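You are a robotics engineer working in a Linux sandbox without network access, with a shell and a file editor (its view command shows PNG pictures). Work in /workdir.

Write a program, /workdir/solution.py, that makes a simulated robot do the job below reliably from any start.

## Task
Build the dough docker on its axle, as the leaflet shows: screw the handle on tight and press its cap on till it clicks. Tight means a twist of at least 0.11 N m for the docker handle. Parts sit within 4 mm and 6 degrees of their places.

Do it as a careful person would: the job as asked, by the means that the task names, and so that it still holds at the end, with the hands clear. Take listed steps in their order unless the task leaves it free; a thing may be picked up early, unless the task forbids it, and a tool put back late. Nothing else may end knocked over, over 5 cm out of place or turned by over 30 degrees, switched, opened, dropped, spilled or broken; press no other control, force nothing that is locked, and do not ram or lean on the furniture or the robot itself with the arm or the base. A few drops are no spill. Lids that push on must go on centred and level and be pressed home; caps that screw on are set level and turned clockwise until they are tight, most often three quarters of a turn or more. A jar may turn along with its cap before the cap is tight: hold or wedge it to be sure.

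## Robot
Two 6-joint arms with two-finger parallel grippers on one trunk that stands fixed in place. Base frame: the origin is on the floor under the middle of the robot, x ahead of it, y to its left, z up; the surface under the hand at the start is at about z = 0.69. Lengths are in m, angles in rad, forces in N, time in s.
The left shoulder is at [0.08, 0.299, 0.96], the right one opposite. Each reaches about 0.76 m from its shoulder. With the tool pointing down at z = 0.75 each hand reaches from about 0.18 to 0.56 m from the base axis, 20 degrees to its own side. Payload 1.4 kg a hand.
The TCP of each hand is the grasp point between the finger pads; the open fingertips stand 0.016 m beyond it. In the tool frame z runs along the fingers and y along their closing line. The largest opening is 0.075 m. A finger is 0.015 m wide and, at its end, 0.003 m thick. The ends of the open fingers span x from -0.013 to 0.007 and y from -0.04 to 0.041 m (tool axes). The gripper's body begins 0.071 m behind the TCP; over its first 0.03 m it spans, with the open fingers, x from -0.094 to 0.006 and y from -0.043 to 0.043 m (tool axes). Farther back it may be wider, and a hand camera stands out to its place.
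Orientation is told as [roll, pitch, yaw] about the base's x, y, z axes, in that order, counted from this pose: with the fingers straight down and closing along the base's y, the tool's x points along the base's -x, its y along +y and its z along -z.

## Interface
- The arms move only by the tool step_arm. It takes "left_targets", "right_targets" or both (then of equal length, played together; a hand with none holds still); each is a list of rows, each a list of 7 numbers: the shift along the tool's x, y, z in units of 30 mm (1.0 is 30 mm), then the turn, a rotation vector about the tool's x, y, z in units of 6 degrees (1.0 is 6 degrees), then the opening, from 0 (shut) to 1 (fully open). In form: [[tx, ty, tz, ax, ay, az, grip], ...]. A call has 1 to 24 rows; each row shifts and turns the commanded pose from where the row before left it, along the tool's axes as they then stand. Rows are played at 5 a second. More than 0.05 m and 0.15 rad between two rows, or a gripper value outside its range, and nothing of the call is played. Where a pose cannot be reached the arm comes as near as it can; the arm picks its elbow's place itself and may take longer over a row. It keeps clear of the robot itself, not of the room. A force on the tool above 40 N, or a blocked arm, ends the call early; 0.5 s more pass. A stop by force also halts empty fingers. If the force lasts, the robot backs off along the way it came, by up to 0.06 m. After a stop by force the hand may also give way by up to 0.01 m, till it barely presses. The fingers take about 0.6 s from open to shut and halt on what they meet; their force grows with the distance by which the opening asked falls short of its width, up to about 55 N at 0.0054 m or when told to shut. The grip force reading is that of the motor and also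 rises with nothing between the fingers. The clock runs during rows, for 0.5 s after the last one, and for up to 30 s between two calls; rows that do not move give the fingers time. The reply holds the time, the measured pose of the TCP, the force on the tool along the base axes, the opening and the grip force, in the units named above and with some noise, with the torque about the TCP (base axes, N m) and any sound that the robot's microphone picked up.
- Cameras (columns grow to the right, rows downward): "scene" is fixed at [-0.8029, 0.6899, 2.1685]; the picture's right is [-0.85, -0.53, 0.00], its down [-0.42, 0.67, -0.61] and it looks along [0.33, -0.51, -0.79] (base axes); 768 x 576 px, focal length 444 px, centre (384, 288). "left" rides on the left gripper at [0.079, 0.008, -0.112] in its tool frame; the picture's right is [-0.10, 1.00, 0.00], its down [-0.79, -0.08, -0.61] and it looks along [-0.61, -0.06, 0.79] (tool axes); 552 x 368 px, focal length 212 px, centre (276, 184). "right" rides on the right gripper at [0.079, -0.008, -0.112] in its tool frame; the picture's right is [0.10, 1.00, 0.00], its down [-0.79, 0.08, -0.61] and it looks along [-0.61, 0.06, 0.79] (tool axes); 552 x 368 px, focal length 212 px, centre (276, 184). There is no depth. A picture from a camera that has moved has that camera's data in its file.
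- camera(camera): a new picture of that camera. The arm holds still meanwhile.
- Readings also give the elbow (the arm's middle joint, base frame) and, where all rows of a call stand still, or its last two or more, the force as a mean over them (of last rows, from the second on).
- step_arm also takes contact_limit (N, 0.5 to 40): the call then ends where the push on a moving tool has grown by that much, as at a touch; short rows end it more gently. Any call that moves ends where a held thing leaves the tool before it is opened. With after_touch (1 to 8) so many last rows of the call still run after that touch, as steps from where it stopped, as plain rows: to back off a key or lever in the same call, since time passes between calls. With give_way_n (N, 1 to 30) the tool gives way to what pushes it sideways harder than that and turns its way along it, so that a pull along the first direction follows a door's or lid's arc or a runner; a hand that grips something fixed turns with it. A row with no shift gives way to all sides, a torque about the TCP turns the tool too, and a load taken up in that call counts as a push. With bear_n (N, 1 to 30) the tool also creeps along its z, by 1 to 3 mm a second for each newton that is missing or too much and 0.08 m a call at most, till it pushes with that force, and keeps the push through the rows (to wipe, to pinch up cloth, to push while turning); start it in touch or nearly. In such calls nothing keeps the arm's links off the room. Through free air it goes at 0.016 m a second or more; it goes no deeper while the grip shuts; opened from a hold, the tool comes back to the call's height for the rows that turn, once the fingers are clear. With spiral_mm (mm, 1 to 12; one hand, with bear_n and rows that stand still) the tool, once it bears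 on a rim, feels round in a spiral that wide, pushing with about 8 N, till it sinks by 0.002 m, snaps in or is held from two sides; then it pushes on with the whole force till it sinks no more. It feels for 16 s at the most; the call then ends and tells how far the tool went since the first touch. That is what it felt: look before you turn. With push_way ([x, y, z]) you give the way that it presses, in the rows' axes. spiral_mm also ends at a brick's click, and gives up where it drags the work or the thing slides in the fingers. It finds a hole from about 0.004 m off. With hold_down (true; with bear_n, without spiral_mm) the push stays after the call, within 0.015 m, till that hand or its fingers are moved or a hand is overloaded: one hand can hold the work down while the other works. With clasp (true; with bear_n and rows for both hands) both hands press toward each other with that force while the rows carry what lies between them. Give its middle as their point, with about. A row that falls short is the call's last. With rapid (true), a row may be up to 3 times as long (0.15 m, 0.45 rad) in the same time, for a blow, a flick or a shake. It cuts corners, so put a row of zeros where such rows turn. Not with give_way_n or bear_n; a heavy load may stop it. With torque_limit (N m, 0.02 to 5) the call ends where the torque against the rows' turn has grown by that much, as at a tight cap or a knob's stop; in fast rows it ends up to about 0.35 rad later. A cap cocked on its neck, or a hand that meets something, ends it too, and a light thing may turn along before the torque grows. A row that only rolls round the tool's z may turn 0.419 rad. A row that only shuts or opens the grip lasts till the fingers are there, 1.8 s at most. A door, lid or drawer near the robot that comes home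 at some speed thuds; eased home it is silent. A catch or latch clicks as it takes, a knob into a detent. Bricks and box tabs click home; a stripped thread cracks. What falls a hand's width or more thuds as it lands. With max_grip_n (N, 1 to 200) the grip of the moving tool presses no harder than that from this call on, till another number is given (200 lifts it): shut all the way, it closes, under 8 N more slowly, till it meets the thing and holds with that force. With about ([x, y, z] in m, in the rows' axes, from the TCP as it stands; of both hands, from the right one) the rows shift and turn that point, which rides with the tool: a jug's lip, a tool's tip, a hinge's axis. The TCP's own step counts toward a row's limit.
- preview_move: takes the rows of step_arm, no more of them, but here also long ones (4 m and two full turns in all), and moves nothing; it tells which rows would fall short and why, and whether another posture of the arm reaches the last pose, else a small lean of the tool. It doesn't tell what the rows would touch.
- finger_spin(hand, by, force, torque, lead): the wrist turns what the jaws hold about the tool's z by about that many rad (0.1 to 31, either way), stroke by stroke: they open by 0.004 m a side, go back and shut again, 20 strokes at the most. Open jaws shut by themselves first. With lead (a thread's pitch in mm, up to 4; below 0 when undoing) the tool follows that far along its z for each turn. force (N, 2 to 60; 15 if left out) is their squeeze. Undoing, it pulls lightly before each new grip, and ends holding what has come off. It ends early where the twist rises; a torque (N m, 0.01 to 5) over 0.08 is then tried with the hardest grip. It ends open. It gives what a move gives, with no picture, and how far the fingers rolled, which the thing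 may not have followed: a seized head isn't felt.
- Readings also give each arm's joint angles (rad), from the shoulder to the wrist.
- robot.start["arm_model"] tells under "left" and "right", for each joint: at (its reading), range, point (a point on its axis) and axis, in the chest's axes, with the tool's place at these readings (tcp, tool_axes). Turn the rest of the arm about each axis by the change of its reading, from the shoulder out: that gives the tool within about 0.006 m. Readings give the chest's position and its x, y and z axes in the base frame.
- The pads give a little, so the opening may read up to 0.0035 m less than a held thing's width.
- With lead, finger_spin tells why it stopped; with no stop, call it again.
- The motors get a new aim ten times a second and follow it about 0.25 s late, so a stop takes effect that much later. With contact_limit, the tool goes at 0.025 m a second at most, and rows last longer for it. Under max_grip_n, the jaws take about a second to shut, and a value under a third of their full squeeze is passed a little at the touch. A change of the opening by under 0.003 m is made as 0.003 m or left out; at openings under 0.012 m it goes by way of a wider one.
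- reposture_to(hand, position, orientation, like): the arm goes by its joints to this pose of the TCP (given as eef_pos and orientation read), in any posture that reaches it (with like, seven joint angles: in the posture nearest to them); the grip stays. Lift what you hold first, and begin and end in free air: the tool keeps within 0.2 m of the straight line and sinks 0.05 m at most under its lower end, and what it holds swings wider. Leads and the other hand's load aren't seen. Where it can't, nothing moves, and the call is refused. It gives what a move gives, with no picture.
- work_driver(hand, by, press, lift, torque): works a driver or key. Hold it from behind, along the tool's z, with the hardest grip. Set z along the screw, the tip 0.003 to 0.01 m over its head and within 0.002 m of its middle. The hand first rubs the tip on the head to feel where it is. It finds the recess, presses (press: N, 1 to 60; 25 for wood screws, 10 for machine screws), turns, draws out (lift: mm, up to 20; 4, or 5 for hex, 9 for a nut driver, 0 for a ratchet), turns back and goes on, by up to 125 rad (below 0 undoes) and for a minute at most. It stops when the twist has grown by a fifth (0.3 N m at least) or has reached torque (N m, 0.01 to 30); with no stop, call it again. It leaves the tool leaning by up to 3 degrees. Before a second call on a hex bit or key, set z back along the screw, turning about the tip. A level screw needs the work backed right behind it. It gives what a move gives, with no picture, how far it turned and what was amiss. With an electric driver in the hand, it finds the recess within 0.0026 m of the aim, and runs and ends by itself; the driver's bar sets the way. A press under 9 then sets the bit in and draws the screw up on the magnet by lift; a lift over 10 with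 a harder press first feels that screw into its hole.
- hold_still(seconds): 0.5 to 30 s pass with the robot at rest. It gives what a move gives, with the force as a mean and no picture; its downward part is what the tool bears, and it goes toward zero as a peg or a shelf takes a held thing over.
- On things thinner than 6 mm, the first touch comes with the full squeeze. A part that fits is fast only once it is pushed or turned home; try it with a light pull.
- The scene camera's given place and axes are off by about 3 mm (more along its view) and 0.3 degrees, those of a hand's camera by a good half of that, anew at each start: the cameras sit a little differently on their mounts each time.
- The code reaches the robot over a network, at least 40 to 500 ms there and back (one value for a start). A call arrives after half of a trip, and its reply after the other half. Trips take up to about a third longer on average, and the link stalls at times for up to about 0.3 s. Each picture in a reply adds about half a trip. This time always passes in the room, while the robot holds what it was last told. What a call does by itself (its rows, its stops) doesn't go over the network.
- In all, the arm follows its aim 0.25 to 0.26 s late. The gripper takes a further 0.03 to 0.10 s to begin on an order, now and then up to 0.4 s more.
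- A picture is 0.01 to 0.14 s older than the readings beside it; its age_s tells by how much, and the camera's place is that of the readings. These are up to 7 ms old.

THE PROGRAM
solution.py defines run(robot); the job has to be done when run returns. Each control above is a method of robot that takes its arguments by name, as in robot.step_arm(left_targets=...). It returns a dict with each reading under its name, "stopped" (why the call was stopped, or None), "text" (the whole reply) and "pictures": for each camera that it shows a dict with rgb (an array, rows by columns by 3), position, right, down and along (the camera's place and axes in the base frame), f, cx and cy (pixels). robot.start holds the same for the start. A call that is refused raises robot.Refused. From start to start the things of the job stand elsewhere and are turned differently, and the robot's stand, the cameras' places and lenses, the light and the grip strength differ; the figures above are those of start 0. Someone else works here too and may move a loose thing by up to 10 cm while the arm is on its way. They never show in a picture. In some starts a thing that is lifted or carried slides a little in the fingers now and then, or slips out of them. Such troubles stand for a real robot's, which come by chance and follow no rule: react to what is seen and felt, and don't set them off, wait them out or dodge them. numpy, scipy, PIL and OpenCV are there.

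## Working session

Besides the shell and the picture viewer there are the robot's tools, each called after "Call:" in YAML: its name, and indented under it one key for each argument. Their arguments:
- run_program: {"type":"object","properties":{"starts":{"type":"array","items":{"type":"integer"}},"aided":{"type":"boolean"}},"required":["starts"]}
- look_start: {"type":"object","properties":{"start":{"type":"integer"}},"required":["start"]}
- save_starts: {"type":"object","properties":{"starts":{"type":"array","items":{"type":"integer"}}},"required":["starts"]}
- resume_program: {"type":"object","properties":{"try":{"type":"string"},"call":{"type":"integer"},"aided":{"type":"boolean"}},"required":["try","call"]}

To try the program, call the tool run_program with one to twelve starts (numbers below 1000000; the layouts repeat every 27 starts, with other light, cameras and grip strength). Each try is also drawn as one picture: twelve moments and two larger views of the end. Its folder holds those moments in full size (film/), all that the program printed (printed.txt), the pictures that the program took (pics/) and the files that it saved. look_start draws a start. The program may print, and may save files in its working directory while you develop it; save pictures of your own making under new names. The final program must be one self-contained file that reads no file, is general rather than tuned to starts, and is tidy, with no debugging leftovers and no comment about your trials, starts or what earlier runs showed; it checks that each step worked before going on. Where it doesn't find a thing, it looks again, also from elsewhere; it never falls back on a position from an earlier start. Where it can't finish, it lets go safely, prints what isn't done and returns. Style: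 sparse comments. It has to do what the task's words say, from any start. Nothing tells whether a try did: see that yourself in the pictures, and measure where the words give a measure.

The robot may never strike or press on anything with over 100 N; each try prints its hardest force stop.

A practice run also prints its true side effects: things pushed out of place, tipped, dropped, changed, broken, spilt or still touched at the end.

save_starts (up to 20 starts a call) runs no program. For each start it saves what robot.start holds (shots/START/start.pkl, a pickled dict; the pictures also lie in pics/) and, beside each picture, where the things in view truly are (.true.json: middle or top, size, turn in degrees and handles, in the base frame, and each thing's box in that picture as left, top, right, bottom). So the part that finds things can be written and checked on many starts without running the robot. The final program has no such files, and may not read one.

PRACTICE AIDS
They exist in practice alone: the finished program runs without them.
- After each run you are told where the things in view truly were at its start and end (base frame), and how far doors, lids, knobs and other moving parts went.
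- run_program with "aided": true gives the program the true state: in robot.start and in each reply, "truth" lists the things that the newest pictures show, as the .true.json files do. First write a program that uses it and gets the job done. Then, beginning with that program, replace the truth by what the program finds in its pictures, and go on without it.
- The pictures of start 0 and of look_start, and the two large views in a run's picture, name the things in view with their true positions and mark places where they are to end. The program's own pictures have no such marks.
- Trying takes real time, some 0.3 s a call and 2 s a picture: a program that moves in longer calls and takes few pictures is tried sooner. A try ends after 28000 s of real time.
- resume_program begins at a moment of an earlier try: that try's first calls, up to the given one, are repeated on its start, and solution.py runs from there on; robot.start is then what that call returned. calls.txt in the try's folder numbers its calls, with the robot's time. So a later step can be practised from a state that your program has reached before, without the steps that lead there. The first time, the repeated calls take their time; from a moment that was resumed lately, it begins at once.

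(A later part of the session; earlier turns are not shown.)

```bash
cd /workdir; cat dev/core.py
```

```text
"""Build the dough docker: thread flanges, wheels and spacers on the axle, screw the handle on, press the cap home."""
import itertools
from collections import Counter
from contextlib import suppress
from functools import cached_property

import cv2
import numpy as np
from scipy.spatial.transform import Rotation

COUNTER, BOARD = 0.69, 0.702
BOARD_HALF = np.array([0.19, 0.42])
# Heights of the block's top, the axle's collar, its shoulder and its tip.
BLOCK, COLLAR, SHOULDER, TIP = BOARD + np.array([0.045, 0.0725, 0.205, 0.217])
UP = np.array([0.0, 0.0, 1.0])
DOWN = np.diag([-1.0, 1.0, -1.0])
OPENING, TOUCH = 0.075, 4.0


class Trouble(Exception):
    """A step did not work."""


class Dropped(Trouble):
    """The held thing is gone."""

    def __init__(self, kind, place):
        super().__init__(f'the {kind} slipped out of the fingers')
        self.kind, self.place = kind, place


def rot(v):
    return cv2.Rodrigues(np.asarray(v, float))[0]


def turn_of(R):
    return Rotation.from_matrix(R).as_rotvec()


def cross(a, b):
    return a[..., [1, 2, 0]] * b[..., [2, 0, 1]] - a[..., [2, 0, 1]] * b[..., [1, 2, 0]]


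def norm(v):
    return np.linalg.norm(v, axis=-1)


def wrap(angle, period=2 * np.pi):
    return (angle + period / 2) % period - period / 2


def heading(yaw):
    return np.array([np.cos(yaw), np.sin(yaw), 0.0])


def bearing(arm, p):
    return np.arctan2(*(p - arm.base)[1::-1])


def tool(yaw, lean, roll=0.0):
    """Tool axes with the fingers leaning toward the heading; without roll their closing line is level."""
    return rot([0, 0, yaw]) @ rot([roll, 0, 0]) @ rot([0, -lean, 0]) @ DOWN


def camera_axes(shot):
    u, _, v = np.linalg.svd(np.array([shot['right'], shot['down'], shot['along']]).T)
    return u @ v


class Arm:
    """One arm: its kinematics, a learnt model of where the hand truly is, and moves that lead the joints' friction."""

    JOINTS = [0, 1, 3, 4, 5, 6]
    # A sliding joint trails its command by FRICTION and by STRAIN for each N m of load, give or take SCATTER.
    FRICTION = np.array([5.2, 4.5, 8.7, 14.5, 12, 12.8]) * 1e-3
    STRAIN = np.array([0, 2.5, 1.25, 0, 0, 0]) * 1e-3
    SAG = np.array([0, -0.3, -0.7, -1, 0, 0]) * 1e-3
    SCATTER = np.array([3, 3.8, 5.3, 5.5, 3.8, 4]) * 1e-3
    DRIFT = np.diag(np.repeat([5e-5, 1.2e-4], 3) ** 2)
    BACKLASH = np.array([-2.2, -1.2, 0, -0.8, -2.7, -3.3]) * 1e-3
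    LEVERS = np.array([1, 1, 1, 0.2, 0.2, 0.2])
    TERMS = 54

    def __init__(self, robot, side):
        self.robot, self.side = robot, side
        start = robot.start
        model = start['arm_model'][side]
        chest, origin = np.array(start['chest axes']).T, np.array(start['chest position'])
        self.zero = np.array(model['at'])[self.JOINTS]
        self.limits = np.array(model['range'])[self.JOINTS]
        self.points = np.array(model['point'])[self.JOINTS] @ chest.T + origin
        axes = np.array(model['axis'])[self.JOINTS] @ chest.T
        self.axes = axes / norm(axes)[:, None]
        self.tcp = chest @ np.array(model['tcp']) + origin
        self.tcp_axes = rot(turn_of(chest @ np.array(model['tool_axes']).T))
        shot = start['pictures'][side]
        self.eye = (np.array(shot['position']) - self.tcp) @ self.tcp_axes
        self.eye_axes = self.tcp_axes.T @ camera_axes(shot)
        self.base = self.points[0]
        self.theta, self.middle, self.bite = np.zeros(self.TERMS), 0.0, 0.0007
        self.q, self.play = self.zero.copy(), np.zeros(6)
        self.grip, self.held, self.covered, self.clicks = 1.0, None, [None], 0
        self.read(start)
        self.restart(0.005)
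        self.trace = []  #D

    def restart(self, spread=0.02):
        """Take the command to be about where the arm is."""
        self.anchor, _, J, _ = self.chain(self.q)
        self.aim, self.doubt = self.q, J @ J.T * spread ** 2

    def chain(self, q):
        """Tool pose, Jacobian and joint places for the readings q."""
        R, t = np.eye(3), np.zeros(3)
        points, axes = np.empty((6, 3)), np.empty((6, 3))
        for i in range(6):
            points[i], axes[i] = R @ self.points[i] + t, R @ self.axes[i]
            R = R @ rot(self.axes[i] * (q[i] - self.zero[i]))
            t = points[i] - R @ self.points[i]
        p = R @ self.tcp + t
        return p, R @ self.tcp_axes, np.vstack([cross(axes, p - points).T, axes.T]), points

    @staticmethod
    def load(p, R, J, P):
        """The torque of the arm's weight on each joint."""
        masses = np.array([1.0, 1.0, 0.4, 0.35, 0.6])
        centres = np.array([(P[1] + P[2]) / 2, (P[2] + P[3]) / 2, P[4], P[5], p + R @ [-0.04, 0, -0.09]])
        arms = np.triu(np.ones((6, 6)))[:, 1:, None] * (centres - P[:, None])
        return 9.81 * (J[3:].T * cross(masses @ arms, -UP)).sum(1)

    def lead(self, q, way):
        """How far the command lies ahead of joints that slide this way."""
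        load = self.load(*self.chain(q))
        return way * (self.FRICTION + self.STRAIN * np.abs(load)) + self.SAG * load

    def model(self, q, play=0.0):
        """True tool pose, Jacobian, true camera pose and that pose's change with each learnt term."""
        load = self.load(*self.chain(q))
        swing = q - [0, 0.7, 1.4, 0.8, 1.57, 0]
        terms = np.array([np.full(6, 0.04), 0.01 * load, 0.002 * play * np.ones(6), 0.015 * swing, 0.01 * swing ** 2])
        p, R, J, P = self.chain(q + self.BACKLASH * play + (terms * self.theta[:30].reshape(5, 6)).sum(0))
        links = np.array([P[2] - P[1], P[3] - P[2], p - P[3]])
        eye, eye_axes = p + R @ self.eye, R @ self.eye_axes
        shifts = np.vstack([0.008 * np.eye(3), 0.003 * R.T, 0.007 * links])
        turns = np.vstack([0.012 * np.eye(3), 0.012 * R.T, 0.03 * links])
        pivots = np.vstack([[P[0]] * 3, [p] * 3, P[1:4]])
        body = np.vstack([np.hstack([shifts, 0 * shifts]), np.hstack([cross(turns, p - pivots), turns])]).T
        spin = 0.003 * eye_axes.T
        mount = np.vstack([np.hstack([0.0015 * eye_axes.T, 0 * spin]), np.hstack([cross(spin, p - eye), spin])]).T
        twist = body @ self.theta[30:48]
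        p, R = p + twist[:3], rot(twist[3:]) @ R
        eye_axes = R @ self.eye_axes
        eye = p + R @ self.eye + 0.0015 * eye_axes @ self.theta[48:51]
        eye_axes = eye_axes @ rot(0.003 * self.theta[51:])
        return p + self.middle * R[:, 1], R, J, eye, eye_axes, np.hstack([J * row for row in terms] + [body, mount])

    def pose(self):
        return self.model(self.q, self.play)[:2]

    def place_of(self, point):
        p, R = self.pose()
        return p + R @ point

    def yaw(self):
        R = self.pose()[1]
        return np.arctan2(-R[0, 1], R[1, 1])

    def invert(self, p, R, q, forward, margin):
        q = np.array(q, float)
        low, high = self.limits[:, 0] + margin, self.limits[:, 1] - margin
        low[2] = 0.35
        for _ in range(25):
            at, axes, J = forward(q)[:3]
            error = self.LEVERS * np.r_[p - at, cv2.Rodrigues(R @ axes.T)[0].ravel()]
            if norm(error) < 2e-5:
                break
            J = J * self.LEVERS[:, None]
            step = J.T @ np.linalg.solve(J @ J.T + 2e-5 * np.eye(6), error)
            moved = np.clip(q + step * min(1, 0.5 / np.abs(step).max()), low, high)
            if np.abs(moved - q).max() < 2e-5:
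                break
            q = moved
        return q, norm(error)

    def solve(self, p, R, seed=None):
        """Readings that truly put the hand at this pose, or None."""
        if seed is None:
            out = p - self.base
            seed = np.array([np.arctan2(out[1], out[0]) * self.axes[0, 2], 0.7, 1.4, 0.8, 1.57, 0])
            seed, miss = self.invert(p, R, seed, self.chain, 0.0)
            if miss > 0.02:
                return None
        q, miss = self.invert(p, R, seed, self.model, 0.04)
        return q if miss < 3e-4 and q[2] > 0.42 else None

    def ease(self, q):
        """How far a posture is from a stretched elbow and from the joints' limits, scaled like a clearance."""
        if q is None:
            return -1.0
        return min(0.08 * (q[2] - 0.5), 0.2 * (np.min([q - self.limits[:, 0], self.limits[:, 1] - q]) - 0.05))

    def blend(self, p, R):
        """The coarse joint readings, refined by a reading of the tool's pose."""
        at, axes, J, _ = self.chain(self.joints)
        J = J * self.LEVERS[:, None]
        return self.joints + np.linalg.solve(J.T @ J + 0.02 * np.eye(6), J.T @ (self.LEVERS * np.r_[p - at, turn_of(R @ axes.T)]))

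    def read(self, reply):
        side = self.side
        self.joints = np.array(reply[side + '_joint angles'])[self.JOINTS]
        q = self.blend(reply[side + '_eef_pos'], Rotation.from_euler('xyz', reply[side + '_orientation']).as_matrix() @ DOWN)
        self.play = np.clip(self.play + (q - self.q) / 0.003, -1, 1)
        self.q, self.reply = q, reply
        self.width = reply[side + '_width']
        self.force = np.array(reply[side + '_contact_force'])
        self.torque = np.array(reply[side + '_ft_torque'])

    def rows(self, aims, grip):
        """step_arm rows that take the commanded pose through these joint aims."""
        rows, last = [], self.aim
        p, R = self.chain(last)[:2]
        for aim in aims:
            at, axes = self.chain(aim)[:2]
            parts = int(max(norm(at - p) / 0.04, norm(turn_of(R.T @ axes)) / 0.13)) + 1
            for k in range(1, parts + 1):
                at, axes = self.chain(last + (aim - last) * k / parts)[:2]
                rows.append([*map(float, (at - p) @ R / 0.03), *map(float, turn_of(R.T @ axes) / np.radians(6)), grip])
                p, R = at, axes
            last = aim
        return rows

    def send(self, rows, **options):
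        for first in range(0, len(rows), 24):
            try:
                self.read(self.robot.step_arm(**{self.side + '_targets': rows[first:first + 24]}, **options))
            except self.robot.Refused as refusal:
                raise Trouble(f'a move was refused ({refusal})') from None
            self.clicks += any('heard' in line and ('snap' in line or 'click' in line) for line in self.reply['text'].splitlines())
            stopped = self.reply['stopped'] or 'out of reach' in self.reply['text']
            if stopped:
                self.restart()
            if self.held and self.width < 0.6 * WIDTHS[self.held.kind]:
                kind, self.held = self.held.kind, None
                raise Dropped(kind, self.pose()[0])
            if stopped:
                return False
        return True

    def follow(self, path, rest=3, idle=0.0, pressing=False, **options):
        """Take the readings along a joint path; the command runs ahead of each joint by its friction."""
        aims, last, turned, way = [], self.q, self.q, np.full(6, idle)
        for q in path:
            ahead = np.where(np.abs(q - last) > 3e-4, np.sign(q - last), way)
            turned, way = np.where(ahead * way < 0, last, turned), ahead
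            if not aims:
                start = last + self.lead(last, way)
                aims += [(self.aim + start) / 2, start] * bool(((start - self.aim) * way).max() > 0.006)
            aims.append(q + self.lead(q, way))
            last = q
        rows, self.aim = self.rows(aims + aims[-1:] * rest, self.grip), aims[-1]
        if not self.send(rows, **options):
            return False
        moved = self.q - turned
        self.learn(np.sign(moved) * (np.abs(moved) > 0.004) * (not pressing and self.force[2] < TOUCH), len(rows))
        return True

    def learn(self, way, rows):
        """Joints that have slid lie at the edge of their friction, which tells how far the commanded pose has drifted."""
        p, _, J, _ = self.chain(self.aim)
        carry, by_joint, slid = np.eye(6), np.linalg.inv(J), way != 0
        carry[:3, 3:] = cross(np.eye(3), p - self.anchor).T
        doubt, H = carry @ self.doubt @ carry.T + rows * self.DRIFT, by_joint[slid]
        gain = doubt @ H.T @ np.linalg.inv(H @ doubt @ H.T + np.diag(self.SCATTER[slid] ** 2))
        self.error = np.where(slid, self.aim - self.q - self.lead(self.q, way), np.nan)  #D
        self.aim = self.aim - by_joint @ gain @ (self.aim - self.q - self.lead(self.q, way))[slid]
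        self.anchor, self.doubt = p, doubt - gain @ H @ doubt

    def line(self, p, R, step=0.008, seed=None):
        """Joint path along the straight line from the present true pose, or None."""
        q = self.q if seed is None else seed
        at, axes = self.model(q)[:2]
        turn = turn_of(R @ axes.T)
        count = int(max(norm(p - at) / step, norm(turn) / (5 * step))) + 1
        path = []
        for k in np.arange(1, count + 1) / count:
            q = self.solve(at + k * (p - at), rot(k * turn) @ axes, q)
            if q is None:
                return None
            path.append(q)
        return path

    def glide(self, p, R, step=0.008, **options):
        path = self.line(p, R, step)
        if path is None:
            raise Trouble('a place is out of reach')
        return self.follow(path, **options)

    def move(self, p, R, step=0.008):
        """Go straight to a pose in free air."""
        for _ in range(3):
            if not self.glide(p, R, step):
                raise Trouble('the hand was stopped')
            if norm(self.pose()[0] - p) < 0.008:
                break
        if norm(self.pose()[0] - p) > 0.02:
            raise Trouble('the hand falls short')

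    def rates(self, point, q):
        """Where a point of the tool is, and how it moves with each joint."""
        p, R, J = self.model(q, self.play)[:3]
        return p + R @ point, J[:3] + cross(J[3:].T, R @ point).T

    def sweep(self, q):
        """How far the fingers go ahead, to their left and up for each unit that the shoulder lifts them."""
        _, R, J, _ = self.chain(q)
        return J[:3, 1] @ rot([0, 0, np.arctan2(-R[0, 1], R[1, 1])]) / J[2, 1]

    def nudge(self, *steps, **options):
        """Turn waist, shoulder and elbow by these small steps, one after the other."""
        path = [self.q]
        for step in filter(np.any, steps):
            path += list(path[-1] + np.linspace(0, np.r_[step, 0, 0, 0], int(np.abs(step).max() / 0.008) + 2)[1:])
        if not self.follow(path[1:], rest=1, **options):
            raise Trouble('the hand was stopped')

    def centre(self, point, aim, above=0.0, within=0.001):
        """Set waist and elbow so that the shoulder swings a point of the tool through the aim, and wait so far above it."""
        kick = np.zeros(3)
        for _ in range(12):
            before, step = self.q, np.zeros(3)
            for _ in range(3):
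                at, J = self.rates(point, before + np.r_[step, 0, 0, 0])
                step += np.linalg.solve(J[:, :3], aim - at)
            levers = norm((J[:2, :3] - np.outer(J[:2, 1] / J[2, 1], J[2, :3])).T)
            self.trace.append('(%.1f %.1f %.1f)' % (*(1e3 * step * levers)[::2], 1e3 * (self.place_of(point) - aim)[2]))  #D
            step *= np.abs(step) * levers > within * np.array([0.8, 1, 1])
            low = aim[2] + above - self.place_of(point)[2] - J[2, 2] * step[2]
            step[1] = low / J[2, 1] * (not -0.002 - 0.3 * above < low < 0.0015)
            if not step.any():
                break
            stride = step + kick * (kick * step > 0)
            self.nudge(*[stride * [0, 1, 0], stride * [1, 0, 1]][::1 if low > 0 else -1])
            kick = ((self.q - before)[:3] * np.sign(step) < 0.002) * (kick + 0.003 * np.sign(step)) * (step != 0)

    def sink(self, point, z, via=None):
        """Lower a point of the tool by the shoulder, the wrist braced; False where it comes to bear above z."""
        start, lag, skid, limit = self.q, np.zeros(3), 0.0, 0.009 + 0.3 * self.lead(self.q, 1)[1]
        for _ in range(25):
            (at, J), before = self.rates(point, self.q), self.q
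            if at[2] < z:
                return True
            if lag[1] > limit or skid > 0.001 or J[2, 3:] @ (before - start)[3:] > 0.0006:
                break
            step = np.array([0, np.clip((z - at[2]) / J[2, 1], lag[1] + 0.005, limit + 0.006), 0])
            if via is not None:
                # The shoulder's swing draws the point in; down to via the elbow makes up for that.
                want = np.linalg.solve(J[:, :3], np.r_[via[:2], max(via[2], at[2] - 0.002)] - at)
                step[1:] = lag[1] + max(want[1], 0.006), min(want[2] + lag[2], -0.0005) * (want[2] < -0.002)
            self.nudge(step, idle=-0.5 * np.sign(J[2]) * [0, 0, 1, 1, 0, 0], pressing=True)
            lag = np.where(step != 0, np.maximum(step + (before - self.q)[:3], [0, 0, -1]), lag)
            moved = self.place_of(point) - at
            skid += (moved[2] > -0.0005 and not step[2]) * max(moved @ heading(bearing(self, at)), 0)
            self.trace.append('%.1f/%.0f,%.0f/%.1f/[%.1f]' % (1e3 * (self.place_of(point)[2] - z), *1e3 * lag[1:], self.force[2], 1e3 * (self.place_of(point) - (at if via is None else via)) @ heading(bearing(self, at))))  #D
        return False

    def lower(self, point, aim, above, within, steep=True):
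        """Bring a point of the tool down through the aim from so far above it; False where it comes to bear."""
        sweep, via = self.sweep(self.q), None
        self.trace.append('slant %.2f drift %.2f' % (norm(sweep[:2]), sweep[1]))  #D
        if steep and (norm(sweep[:2]) > 1 or abs(sweep[1]) * above > 0.004):
            via = aim + 0.0015 * rot([0, 0, self.yaw()]) @ sweep / norm(sweep[:2])
            self.centre(point, np.r_[via[:2], aim[2] + above], 0.0, within)
        else:
            self.centre(point, aim, above, within)
        return self.sink(point, aim[2] - 0.007, via)

    def fingertip(self):
        """The lowest corner of the fingers, in the tool's frame."""
        corners = np.vstack([(Picture.FINGER[:3] + [0, self.width / 2, 0]) * [1, sign, 1] for sign in (-1, 1)])
        return corners[np.argmin(corners @ self.pose()[1][2])]

    def push(self, force):
        """Press straight down with this force, then ease off."""
        for newtons in (force, 1):
            way = [float(x) for x in -self.pose()[1][2]]
            self.send([[0.0] * 6 + [self.grip]] * 8, bear_n=newtons, push_way=way)
        self.restart()

    def jaws(self, width, **options):
        self.grip = float(np.clip(width / OPENING, 0, 1))
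        self.send([[0.0] * 6 + [self.grip]] * 2, **options)

    def release(self, width):
        self.held = None
        self.jaws(width)

    def shoot(self):
        shot = self.robot.camera(camera=self.side)['pictures'][self.side]
        R = camera_axes(shot) @ self.eye_axes.T
        return Picture(shot, self, self.blend(shot['position'] - R @ self.eye, R))
```

```bash
cd /workdir; sed -n 1,470p dev/job.py
```

```text
STACK = ['flange'] + ['wheel', 'spacer'] * 6 + ['wheel', 'flange']
# Opening that the fingers read round each thing, and where it lies between them.
WIDTHS = {'wheel': 0.0328, 'flange': 0.0385, 'spacer': 0.0248, 'cap': 0.0245, 'handle': 0.0253}
PINCH, CLASP = np.array([0.0005, 0, 0.0135]), np.array([-0.004, 0, 0.0])
PERIODS = {'wheel': PIN_PITCH, 'handle': np.pi / 2, 'mounted': np.pi / 2}
SEATED, CROWN = TIP - 0.007, SHOULDER + 0.07
FINGERTIPS, TWIST = np.array([0.003, 0, 0.017]), 0.18
# How far off the axis a thing rests on its rim.
RIMS = {'flange': 0.011, 'handle': 0.0075, 'cap': 0.0045}
LIFT, LEANS = 0.055 * UP, (-0.65, 0.72)
ROOMY, SNUG, TIGHT, BARELY = 0.016, 0.011, 0.007, 0.003


def half(kind):
    return 0.035 if kind == 'handle' else SHAPES[kind][2] / 2


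def radius_of(kind):
    return 0.018 if kind == 'handle' else reach_of(kind)


def opening(kind):
    return {'wheel': 0.0405, 'cap': 0.047, 'handle': 0.052}.get(kind) or WIDTHS[kind] + 0.013


def grip_point(kind):
    return CLASP if kind == 'handle' else PINCH


def snap(kind, yaw, spin):
    """The nearest yaw at which the fingers meet a wheel between its pins, or the handle on its flats."""
    if kind not in PERIODS:
        return yaw
    return yaw + wrap(spin + (kind == 'wheel') * PIN_PITCH / 2 - yaw, PERIODS[kind])


def hook(mark, way):
    """Where the shut fingertips go, from a thing's middle, to slide it this way: behind the cap, or at a bore's back edge."""
    way, normal = way / norm(way), mark.up[:, 2]
    if mark.kind == 'cap':
        return -0.026 * way - 0.001 * UP
    return half(mark.kind) * normal - (0.002 if normal[2] > 0.99 else 0.004) * (way - normal * (way @ normal))


class Held:
    """A thing in the fingers: its middle and axes in the tool's frame, with its x along the hand's heading."""

    def __init__(self, kind, p, axes):
        self.kind, self.p, self.axes, self.first = kind, p, axes, None

    def balls(self):
        ends = (-0.02, 0.02) if self.kind == 'handle' else (0.0,)
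        return np.array([[*(self.p + z * self.axes[:, 2]), radius_of(self.kind)] for z in ends])

    def hull(self):
        return self.p + circle(radius_of(self.kind) + 0.003, (-half(self.kind) - 0.002, half(self.kind) + 0.002)) @ self.axes.T

    def lean(self):
        return np.arctan2(-self.axes[0, 2], -self.axes[2, 2])

    def carry(self, p, yaw):
        """The tool pose that holds the thing level at p, as far as the hand can lean."""
        R = rot([0, 0, yaw]) @ self.axes.T @ rot([0, self.lean() - np.clip(self.lean(), *LEANS), 0])
        return p - R @ self.p, R


class Eyes:
    """Finds the things and keeps the map of them up to date."""

    SURVEY = [(0.35, 0.27, 1.0, 0, 0.15), (0.1, 0.36, 0.99, 0.4, 0.4), (-0.3, 0.25, 0.98, -0.3, 0.05), (-0.45, 0.36, 0.99, 0.4, 0.4),
              (-0.85, 0.3, 1.0, -0.2, 0.2), (-0.8, 0.4, 1.0, 0.5, 0.45), (-0.4, 0.33, 0.99, -0.6, 0.35)]

    def __init__(self, arms, room):
        self.arms, self.room, self.map = arms, room, Map(arms)
        self.tip, self.top, self.last = None, COLLAR, None

    def axis(self, z):
        return np.r_[self.tip.p[:2], z]

    def solid(self, picture, mark, spin=None):
        if picture.shows(mark.p) and norm(mark.p - picture.p) < 0.5:
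            find = Outline(picture, mark.kind, mark.p, reach=0.008, spin=spin)
            self.note('   solid', mark.kind, find.misfit, find.uv - picture.pixels(mark.p))  #D
            if find.misfit < (0.5 if mark.kind in PERIODS else 0.42):
                return [find]
        return []

    def look(self, arm, target=None, most=6):
        """Take a picture, fit the map to it and return what it shows of each mark."""
        picture = arm.shoot()
        finds, block = [], self.room.block
        if arm.held:
            self.inspect(arm, picture)
            picture.hide(picture.tcp + arm.held.hull() @ picture.tool.T)
        if self.tip:
            finds += self.solid(picture, self.tip, None if self.tip is target else self.tip.spin)
            if self.tip.kind == 'mounted':
                picture.hide(self.axis(0) + circle(0.02, (SHOULDER, CROWN + 0.012)))
            if self.top > COLLAR:
                picture.hide(self.axis(0) + circle(PIN_RADIUS + 0.003, (COLLAR - 0.002, self.top + 0.002)))
            finds += self.solid(picture, block, block.spin)
            picture.hide(self.axis(0) + circle(0.008, (BLOCK, TIP + 0.002)))
            picture.hide(block.p + square(0.039, 0.001, (0.001, -0.043)) @ rot([0, 0, block.spin]).T)
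        for mark in self.map.of('handle'):
            finds += self.solid(picture, mark, None if mark is target else mark.spin)
        parts, aimed = find_parts(picture, most, target.p if target else None), None
        if target and target.kind in SHAPES:
            find = Find(picture, target.kind, target.p, target.up, reach=0.009)
            rivals = [f for f in parts if norm(f.p - find.p) < 0.02]
            self.note('   target', find.misfit, find.misfit < 5 and (find.plausible(0.88), find.uv - picture.pixels(target.p)))  #D
            if find.plausible(0.88 if rivals else 1.0):
                parts, aimed = [find] + [f for f in parts if f not in rivals], find
        finds += [f for f in parts if self.tip or f.misfit < 0.64]
        pairs, shown = self.map.match(picture, finds), {}
        for i, find in enumerate(finds):
            if i not in pairs and find is aimed and find.misfit < 0.7:
                shown[target], target.spin = find, find.spin
                self.note('   unmatched target')  #D
            elif i not in pairs and find.kind in SHAPES and find.misfit < 0.64 and not self.stray(find):
                pairs[i] = self.map.add(find.kind, find.p)
                self.note('   new', find.kind, find.p, find.misfit)  #D
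        for i, mark in pairs.items():
            shown[mark] = finds[i]
            self.map.record(picture, mark, finds[i])
        self.map.keep(picture)
        self.note('look', arm.side, len(finds), len(pairs), picture.error.std() if pairs else '')  #D
        return shown

    def stray(self, find):
        """Whether a find is more likely a dark patch beyond the board."""
        return bool(self.tip) and self.room.inland(find.p) < (0.015 if find.kind == 'cap' else -0.005)

    def inspect(self, arm, picture):
        """Measure how the thing lies in the fingers now."""
        held, p, R = arm.held, picture.tcp, picture.tool
        if held.kind == 'cap' and norm(p + R @ held.p - self.axis(CROWN)) < 0.025:
            return
        if held.kind == 'handle':
            start, axes = held.first or (held.p, held.axes)
            find = Outline(picture, 'handle', p + R @ start, R @ axes, reach=0.02, spin=0.0, hinge=R[:, 1])
        else:
            find = Find(picture, held.kind, p + R @ held.p, R @ held.axes, spin=PIN_PITCH / 2)
        self.note('   held', find.misfit, ((find.p - p) @ R - held.p) @ held.axes * 1e3, turn_of(held.axes.T @ R.T @ find.up)[1], find.spin, 'w', arm.width, self.truth(find.p))  #D
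        if find.misfit > 0.93:
            return
        held.p, held.axes = (find.p - p) @ R, R.T @ find.up
        if held.kind == 'wheel':
            held.axes = held.axes @ rot([0, 0, wrap(find.spin - PIN_PITCH / 2, PIN_PITCH)])
        held.first = held.first or (held.p, held.axes)
        if held.kind in STACK and find.misfit < 0.85:
            # A held part lies midway between the fingers, which tells where they are before the camera.
            held.p[1] /= 2
            arm.middle += held.p[1]
            self.note('   middle', arm.side, arm.middle * 1e3)  #D
            picture.place()

    def stacked(self, arm, kind):
        """Whether this part now lies on top of the stack."""
        picture, top = arm.shoot(), self.top + 2 * half(kind)
        if 'spacer' in (kind, self.last):
            rings = [ring[ring @ (picture.p - self.axis(top)) > 0] for ring in (circle(0.009, [0], 24), circle(0.0125, [0], 24) - 0.003 * UP)]
            blue = max(np.mean(picture.warmth_at(self.axis(top if kind == 'spacer' else self.top) + ring) < BLUE) for ring in rings[:1 + (kind == 'spacer')])
            self.note('stacked', kind, blue, self.truth(self.axis(top - half(kind))))  #D
            return (blue > 0.4) == (kind == 'spacer')
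        picture.hide(self.axis(0) + circle(0.0055, (top, TIP)))
        find = Find(picture, kind, self.axis(top - half(kind)), reach=0.003)
        self.note('stacked', kind, find.misfit, (find.p - self.tip.p)[:2] * 1e3, self.truth(self.axis(top - half(kind))))  #D
        return find.misfit < 0.88 and norm((find.p - self.tip.p)[:2]) < 0.005

    def mounted(self, arm, bottom):
        """Whether the handle stands on the axle; from now on it marks the axis."""
        old = self.tip
        self.tip = self.map.add('mounted', self.axis(bottom + 0.035), (0.003, 0.003, 0.001))
        old.here = False
        if self.tip in self.look(arm, self.tip):
            self.room.posts['axle'] = (self.tip.p, 0.018, CROWN + 0.005)
            return True
        self.tip.here, self.tip, old.here = False, old, True
        return False

    def survey(self):
        first = len(self.map.pictures)
        skew = np.random.default_rng(first).uniform(-0.25, 0.25) if first else 0.0
        for arm in self.arms:
            self.room.travel(arm, np.r_[arm.q[0], Room.TUCKED, 1.57, 0])
            self.room.park(arm)
        for arm, side in zip(self.arms, (1, -1)):
            for way, out, z, turn, lean in self.SURVEY:
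                q = arm.solve(np.r_[(arm.base + out * heading(side * way + skew))[:2], z], tool(side * (way + turn), lean))
                if q is not None:
                    self.room.travel(arm, q)
                    self.look(arm, most=40)
            self.room.park(arm)
        self.map.adjust(2)
        pictures = self.map.pictures[first:]
        block = self.locate(pictures, 'block', *scan(pictures, 'rod', BLOCK, circle(0.03, [0], 6)))
        self.tip = block and self.locate(pictures, 'tip', np.r_[block.p[:2], TIP], 1.0)
        if not self.tip:
            raise Trouble('the axle was not found')
        self.room.block = block
        self.room.posts['axle'] = (self.tip.p, 0.012, TIP)
        for mark in filter(self.stray, self.map.marks):
            mark.here = False
        self.find_handle(pictures)

    def locate(self, pictures, kind, p, score):
        """A new mark for a solid, if the pictures agree on it."""
        finds = [(picture, Outline(picture, kind, p, reach=0.008, spin=0.0 if kind == 'tip' else None))
                 for picture in pictures if score > 0.05 and picture.shows(p) and norm(p - picture.p) < 0.55]
        self.note('locate', kind, p, score, [(round(float(f.misfit), 2), *map(float, (f.p - p)[:2].round(3))) for _, f in finds])  #D
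        finds = [(picture, f) for picture, f in finds if f.misfit < (0.5 if kind == 'handle' else 0.42)]
        if len(finds) < 2:
            return None
        mark = self.map.add(kind, p)
        for picture, find in finds:
            self.map.record(picture, mark, find)
        mark.spin = np.angle(sum(np.exp(4j * f.spin) for _, f in finds)) / 4
        self.map.adjust(3)
        return mark

    def find_handle(self, pictures):
        taken = [(m.p, 0.06 if m.kind == 'block' else 0.022) for m in self.map.marks if m.here]
        mark = self.locate(pictures, 'handle', *scan(pictures, 'handle', BOARD + 0.035, np.outer([-0.025, 0, 0.02], UP), taken))
        if mark:
            self.room.posts['handle'] = (mark.p, 0.018, BOARD + 0.07)

    def find_tipped(self, picture):
        """Mark a wheel that hangs over the board's rim, if the picture shows one."""
        block, best = self.room.block, (0.64, None)
        for k in range(4):
            out, along = heading(block.spin + k * np.pi / 2), heading(block.spin + (k + 1) * np.pi / 2)
            (depth, length), up = np.roll(BOARD_HALF, k), rot(0.43 * along)
            for p in np.r_[block.p[:2], BOARD + 0.001] + (depth + 0.01) * out + np.outer(np.arange(-length, length, 0.024), along):
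                distance = norm(picture.p - p)
                if picture.shows(p) and distance < 0.36 and (picture.p - p) @ up[:, 2] > 0.1 * distance and self.room.fixed(p[None]) > 0.025:
                    find = Find(picture, 'wheel', p, up, reach=0.013)
                    if find.plausible(0.82) and abs(find.p[2] - p[2]) < 0.008 and all(
                            norm(m.p - find.p) > 0.03 for m in self.map.marks if m.here):
                        best = min(best, (find.misfit - 0.3 * np.log(find.colour.sum() / find.ground.sum()), find), key=lambda b: b[0])
        if best[1]:
            self.note('   tipped', best[0], best[1].p, self.truth(best[1].p))  #D
            p = np.r_[best[1].p[:2], np.clip(best[1].p[2] + 0.001, BOARD - 0.005, BOARD + 0.003)]
            self.map.add('wheel', p, (0.006, 0.006, 0.002)).up = best[1].up

    def view(self, arm, p, turn=0.0):
        """Look at a place from near by, if this arm can."""
        for distance, lean, aside in itertools.product((0.25, 0.35), (0.15, 0.3, 0.45, 0.6), (turn, turn + 0.5, turn - 0.5)):
            yaw = bearing(arm, p) + aside
            R = tool(yaw, lean)
            q = arm.solve(p - distance * tool(yaw, lean + 0.3)[:, 2] - R @ arm.eye, R)
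            if arm.ease(q) > ROOMY and self.room.clearance(arm, q, but=['arm']) > 0.025:
                self.room.park(self.arms[arm is self.arms[0]])
                self.room.travel(arm, q)
                self.look(arm, most=40)
                return True
        return False

    def search(self, kind, count, near, thorough=False):
        """Look round, beginning near this place, until the map holds so many of a kind; False if it never does."""
        block = self.room.block
        places = [np.r_[block.p[:2], BOARD] + rot([0, 0, block.spin]) @ [x, y, 0] for x in (-0.1, 0.13) for y in (-0.35, -0.14, 0.14, 0.35)]
        places = [np.r_[near[:2], BOARD]] + sorted(places, key=lambda p: norm(p - near))
        for p, turn in [*itertools.product(places, (0.4, -0.4)), *itertools.product(places, (1.1, -1.1) * thorough)]:
            if len(self.map.of(kind)) >= count:
                break
            self.note('search', kind, p)  #D
            if not any(self.view(arm, p, turn) for arm in sorted(self.arms, key=lambda a: norm(p - a.base))):
                continue
            if kind == 'handle':
                self.find_handle(self.map.pictures[-3:])
            if kind == 'wheel' and len(self.map.of(kind)) < count:
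                self.find_tipped(self.map.pictures[-1])
        return len(self.map.of(kind)) >= count

    def forget(self, mark):
        mark.here = False
        self.room.posts.pop(mark.kind, None)


class Job:
    """The steps of the leaflet. The left hand builds; either hand brings things within its reach."""

    def __init__(self, robot):
        self.left, self.right = self.arms = [Arm(robot, 'left'), Arm(robot, 'right')]
        self.room = Room(self.arms)
        self.eyes = Eyes(self.arms, self.room)
        self.map, self.staged, self.lost = self.eyes.map, None, []
        self.misses, self.shortfall, self.turned, self.clicks = [], 0.07, 0.0, 0
        self.todo = [f'thread a {kind}' for kind in STACK] + ['set the handle on', 'tighten it', 'press the cap on']
        self.due = Counter(['handle', 'cap'] + STACK)
        self.note = self.eyes.note = robot.note  #D
        self.eyes.truth = self.truth = robot.truth_near  #D

    def trace(self, arm, what):  #D
        self.note(what, ' '.join(arm.trace)); arm.trace = []  #D
  #D
    def leeway(self, arm, mark, R, tips=None):
        """How much room the open hand has round a thing, or the shut hand with its tips so far from it, and straight up."""
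        kind, shut = mark.kind, tips is not None
        p, width = (mark.p + tips - R @ FINGERTIPS, 0.001) if shut else (mark.p - R @ grip_point(kind), opening(kind))
        low = arm.solve(p, R)
        high = None if low is None else arm.solve(p + LIFT, R, low)
        if high is None:
            return -1.0
        but = ['arm', 'handle'] if kind == 'handle' else ['arm']
        (gap, heights), (upper, _) = [self.room.gaps(arm, q, width, but) for q in (low, high)]
        balls = hand_balls(width)
        gap, centres = np.minimum(gap, upper), p + balls[:, :3] @ R.T
        for other in self.map.marks:
            if other.here and other is not mark and other.kind in SHAPES:
                beside = norm(centres[:, :2] - other.p[:2]) - reach_of(other.kind)
                gap[:len(balls)] = np.minimum(gap[:len(balls)], outside(beside, centres[:, 2] - BOARD - 0.012) - balls[:, 3] + 0.004)
        gap[:6] += 0.008
        top = mark.p + half(kind) * UP
        sight = self.room.fixed(top + np.outer(np.linspace(0.3, 1, 14) ** 2, p + R @ arm.eye + 0.02 * shut * UP - top), ['handle'])
        sweep = arm.sweep(low)
        gap = min(gap.min(), heights[6:len(balls)].min() + 0.008, sight.min() + 0.007, arm.ease(low), arm.ease(high),
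                  max(0.027 - 0.012 * abs(sweep[1]), 0.012), 0.022)
        if kind == 'wheel' and not shut:
            gap = min(gap, max(0.0645 - 0.05 * norm(sweep[:2]), 0.008))
        misses = sum(a is arm and norm(at - mark.p) < 0.02 and norm(turn_of(axes.T @ R)) < 0.3 for a, at, axes in self.misses)
        return gap * 0.7 ** misses if gap > 0 else gap

    def stance(self, arm, mark, lean):
        """The most room for taking a thing at this lean, and the yaw that gives it."""
        best, ahead = (-1.0, None), bearing(arm, mark.p)
        if norm((mark.p - arm.base)[:2]) < 0.55 + 0.15 * lean:
            for yaw in dict.fromkeys(round(snap(mark.kind, ahead + 0.16 * k, mark.spin), 4) for k in sorted(range(-12, 13), key=abs)):
                best = max(best, (self.leeway(arm, mark, tool(yaw, lean)), yaw), key=lambda b: b[0])
                if best[0] > 0.02:
                    break
        return best

    def plan(self, mark):
        """The room there is for taking a thing, and with which arm, yaw and lean."""
        left, right, lean = self.left, self.right, self.lean_for(mark.kind)
        options = [(left, lean), (left, lean + 0.1), (right, 0.35), (left, 0.3), (right, 0.5), (left, 0.6), (right, 0.25),
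                   (right, 0.6), (left, 0.7), (right, 0.7)]
        if mark.kind != 'wheel':
            options += [(arm, back) for back in (0.15, 0.0, -0.25, -0.45, -0.6) for arm in self.arms]
        best = (-1.0,)
        for arm, lean in options * bool(mark.up[2, 2] > 0.99):
            gap, yaw = self.stance(arm, mark, lean)
            best = max(best, (gap, arm, yaw, lean), key=lambda b: b[0])
            if gap > ROOMY:
                break
        self.note('plan', mark.kind, mark.p, best[0], best[1:] and (best[1].side, *map(float, best[2:])))  #D
        return best

    def over_axle(self, held):
        """A yaw at which the left hand can do its work on the axle with this grip, or None."""
        arm, eyes = self.left, self.eyes
        if not 0.2 < held.lean() < 0.72:
            return None
        ahead = bearing(arm, eyes.tip.p)
        if held.kind == 'handle':
            yaws, turns, heights = ahead + np.pi / 4 + np.array([0, -0.15, 0.15, -0.3]), (0.15, -0.8, -1.75), (TIP + 0.06, TIP + 0.02)
        else:
            yaws = [snap('wheel', ahead - 0.25, self.room.block.spin) + k * PIN_PITCH for k in (0, 1, -1)]
            turns, heights = (0,), (TIP + 0.1, TIP + 0.05) if held.kind == 'cap' else (TIP + 0.035, TIP - 0.065)
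        for yaw in yaws:
            postures = (arm.solve(*held.carry(eyes.axis(z), yaw + turn)) for z in heights for turn in turns)
            if all(arm.ease(q) > 0.012 and self.room.gaps(arm, q, 0.06, ['arm', 'axle', 'stack'])[0].min() > 0.012 for q in postures):
                return yaw
        return None

    def lean_for(self, kind):
        for lean in (0.38, 0.45, 0.52, 0.59):
            if self.over_axle(Held(kind, grip_point(kind), tool(0, lean - self.shortfall).T)) is not None:
                return lean
        return 0.65

    def sight(self, arm, mark, touch=None):
        """Where the thing lies as seen from the hand; a touch counts unless a finger may have met the thing instead."""
        find = self.eyes.look(arm, mark).get(mark)
        if not find:
            self.eyes.forget(mark)
            self.lost.append((mark.kind, mark.p))
            raise Trouble(f'the {mark.kind} is not where it was')
        excess = 0.0
        if touch and abs(self.offset(arm, mark.p)[1]) < 0.005:
            self.note('touch', touch.excess()[0] * 1e3)  #D
            excess = self.map.feel(touch)
        return self.map.pictures[-1].hit(find.uv, mark.p[2] + excess)

    def offset(self, arm, p):
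        """How far the fingers are ahead of a place, to its left and above it."""
        return (arm.place_of(PINCH) - p) @ rot([0, 0, arm.yaw()])

    def land(self, arm, p, floor, above, within, steep=True):
        """Set the fingertips down on what stands this high at a place."""
        tip = arm.fingertip()
        free = arm.lower(PINCH, np.r_[p[:2], floor + (arm.place_of(PINCH) - arm.place_of(tip))[2]], above, within, steep)
        self.trace(arm, 'land')  #D
        self.note('landed', self.offset(arm, p) * 1e3, 'tip %.1f' % (1e3 * (arm.place_of(tip)[2] - floor)), arm.force, self.truth(p))  #D
        return None if free else Touch(arm, tip, floor)

    def straddle(self, arm, mark, p):
        """Set the open fingers on the board either side of a thing: the touch tells the height, a look the place."""
        touch = self.land(arm, p, BOARD, 0.012, 0.002)
        for slack in (0.002, 0.0035, 0.005):
            p = self.sight(arm, mark, touch)
            (ahead, aside, _), high = self.offset(arm, p), arm.place_of(arm.fingertip())[2] - BOARD
            self.note('seen', self.offset(arm, p) * 1e3, high * 1e3)  #D
            if abs(ahead) < slack and abs(aside) < 0.003 and high < 0.0016:
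                break
            touch = self.land(arm, p, BOARD, 0.005 if abs(aside) < 0.004 else 0.012, 0.001)
        return p

    def wedge(self, arm, mark, p):
        """Feel for a wheel's top, then set the fingertips between its pins, which show where to aim from then on."""
        touch, floor = self.land(arm, p, BOARD + 0.009, 0.008, 0.002), BOARD + 0.0042
        arm.centre(PINCH, arm.place_of(PINCH), 0.0045, 1)
        arm.jaws(opening('wheel'))
        p, shift = self.sight(arm, mark, touch), 0.0
        for retry in (0.0015, -0.001, 0.003, 0.0):
            aim = p + rot([0, 0, arm.yaw()]) @ [arm.bite + shift, -0.003 * arm.sweep(arm.q)[1], 0]
            self.land(arm, aim, floor, 0.008, 0.001, steep=False)
            p = self.sight(arm, mark)
            (ahead, aside, _), high = self.offset(arm, p), arm.place_of(arm.fingertip())[2] - floor
            self.note('seen', self.offset(arm, p) * 1e3, high * 1e3, 'aim', (arm.bite + shift) * 1e3)  #D
            if abs(ahead - 0.0015) < 0.004 and abs(aside) < 0.003 and high < 0.0008:
                arm.bite += 0.4 * (ahead - 0.0013 - arm.bite)
                break
            if high < 0.0028:
                shift = retry
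        return p

    def flank(self, arm, mark, _):
        """Bring the open fingers round the handle."""
        R = arm.pose()[1]
        arm.glide(self.sight(arm, mark) - R @ CLASP, R, step=0.005)
        p = self.sight(arm, mark)
        arm.centre(CLASP, p)
        return p

    def approach(self, mark, arm, R, p, width):
        """Bring the hand over p for a try at a thing; planning shuns that pose from now on, unless the try works."""
        self.misses.append((arm, mark.p.copy(), R))
        mark.failures += 1
        self.room.park(self.arms[arm is self.left])
        arm.grip = width / OPENING
        self.room.travel(arm, arm.solve(p + LIFT, R))

    def pick(self, mark, arm, yaw, lean):
        kind, R = mark.kind, tool(yaw, lean)
        self.approach(mark, arm, R, mark.p - R @ grip_point(kind), 0.018 if kind == 'wheel' else opening(kind))
        p = self.sight(arm, mark)
        R = tool(snap(kind, yaw, mark.spin), lean)
        arm.glide(p - R @ grip_point(kind) + 0.022 * UP, R, step=0.006)
        p = {'wheel': self.wedge, 'handle': self.flank}.get(kind, self.straddle)(arm, mark, p)
        if kind in SHAPES and arm.place_of(arm.fingertip())[2] > BOARD + 0.007:
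            raise Trouble(f'the fingers do not get down beside the {kind}')
        arm.jaws(0, max_grip_n=35)
        self.note('shut', arm.width, (arm.place_of(grip_point(kind)) - p) * 1e3, arm.force)  #D
        if abs(arm.width - WIDTHS[kind]) > 0.002:
            raise Trouble(f'the {kind} was not gripped well')
        self.eyes.forget(mark)
        self.misses.pop()
        at, R = arm.pose()
        arm.held = Held(kind, (p - at) @ R * [1, 0, 1], R.T @ rot([0, 0, arm.yaw()]))
        self.rise(arm)
        self.eyes.look(arm)

    def rise(self, arm, lift=LIFT):
        """Take the hand straight up, or else up and back toward its shoulder."""
        p, R = arm.pose()
        goals = [p + lift - back * heading(bearing(arm, p)) for back in (0, 0.004, 0.01, 0.02)]
```

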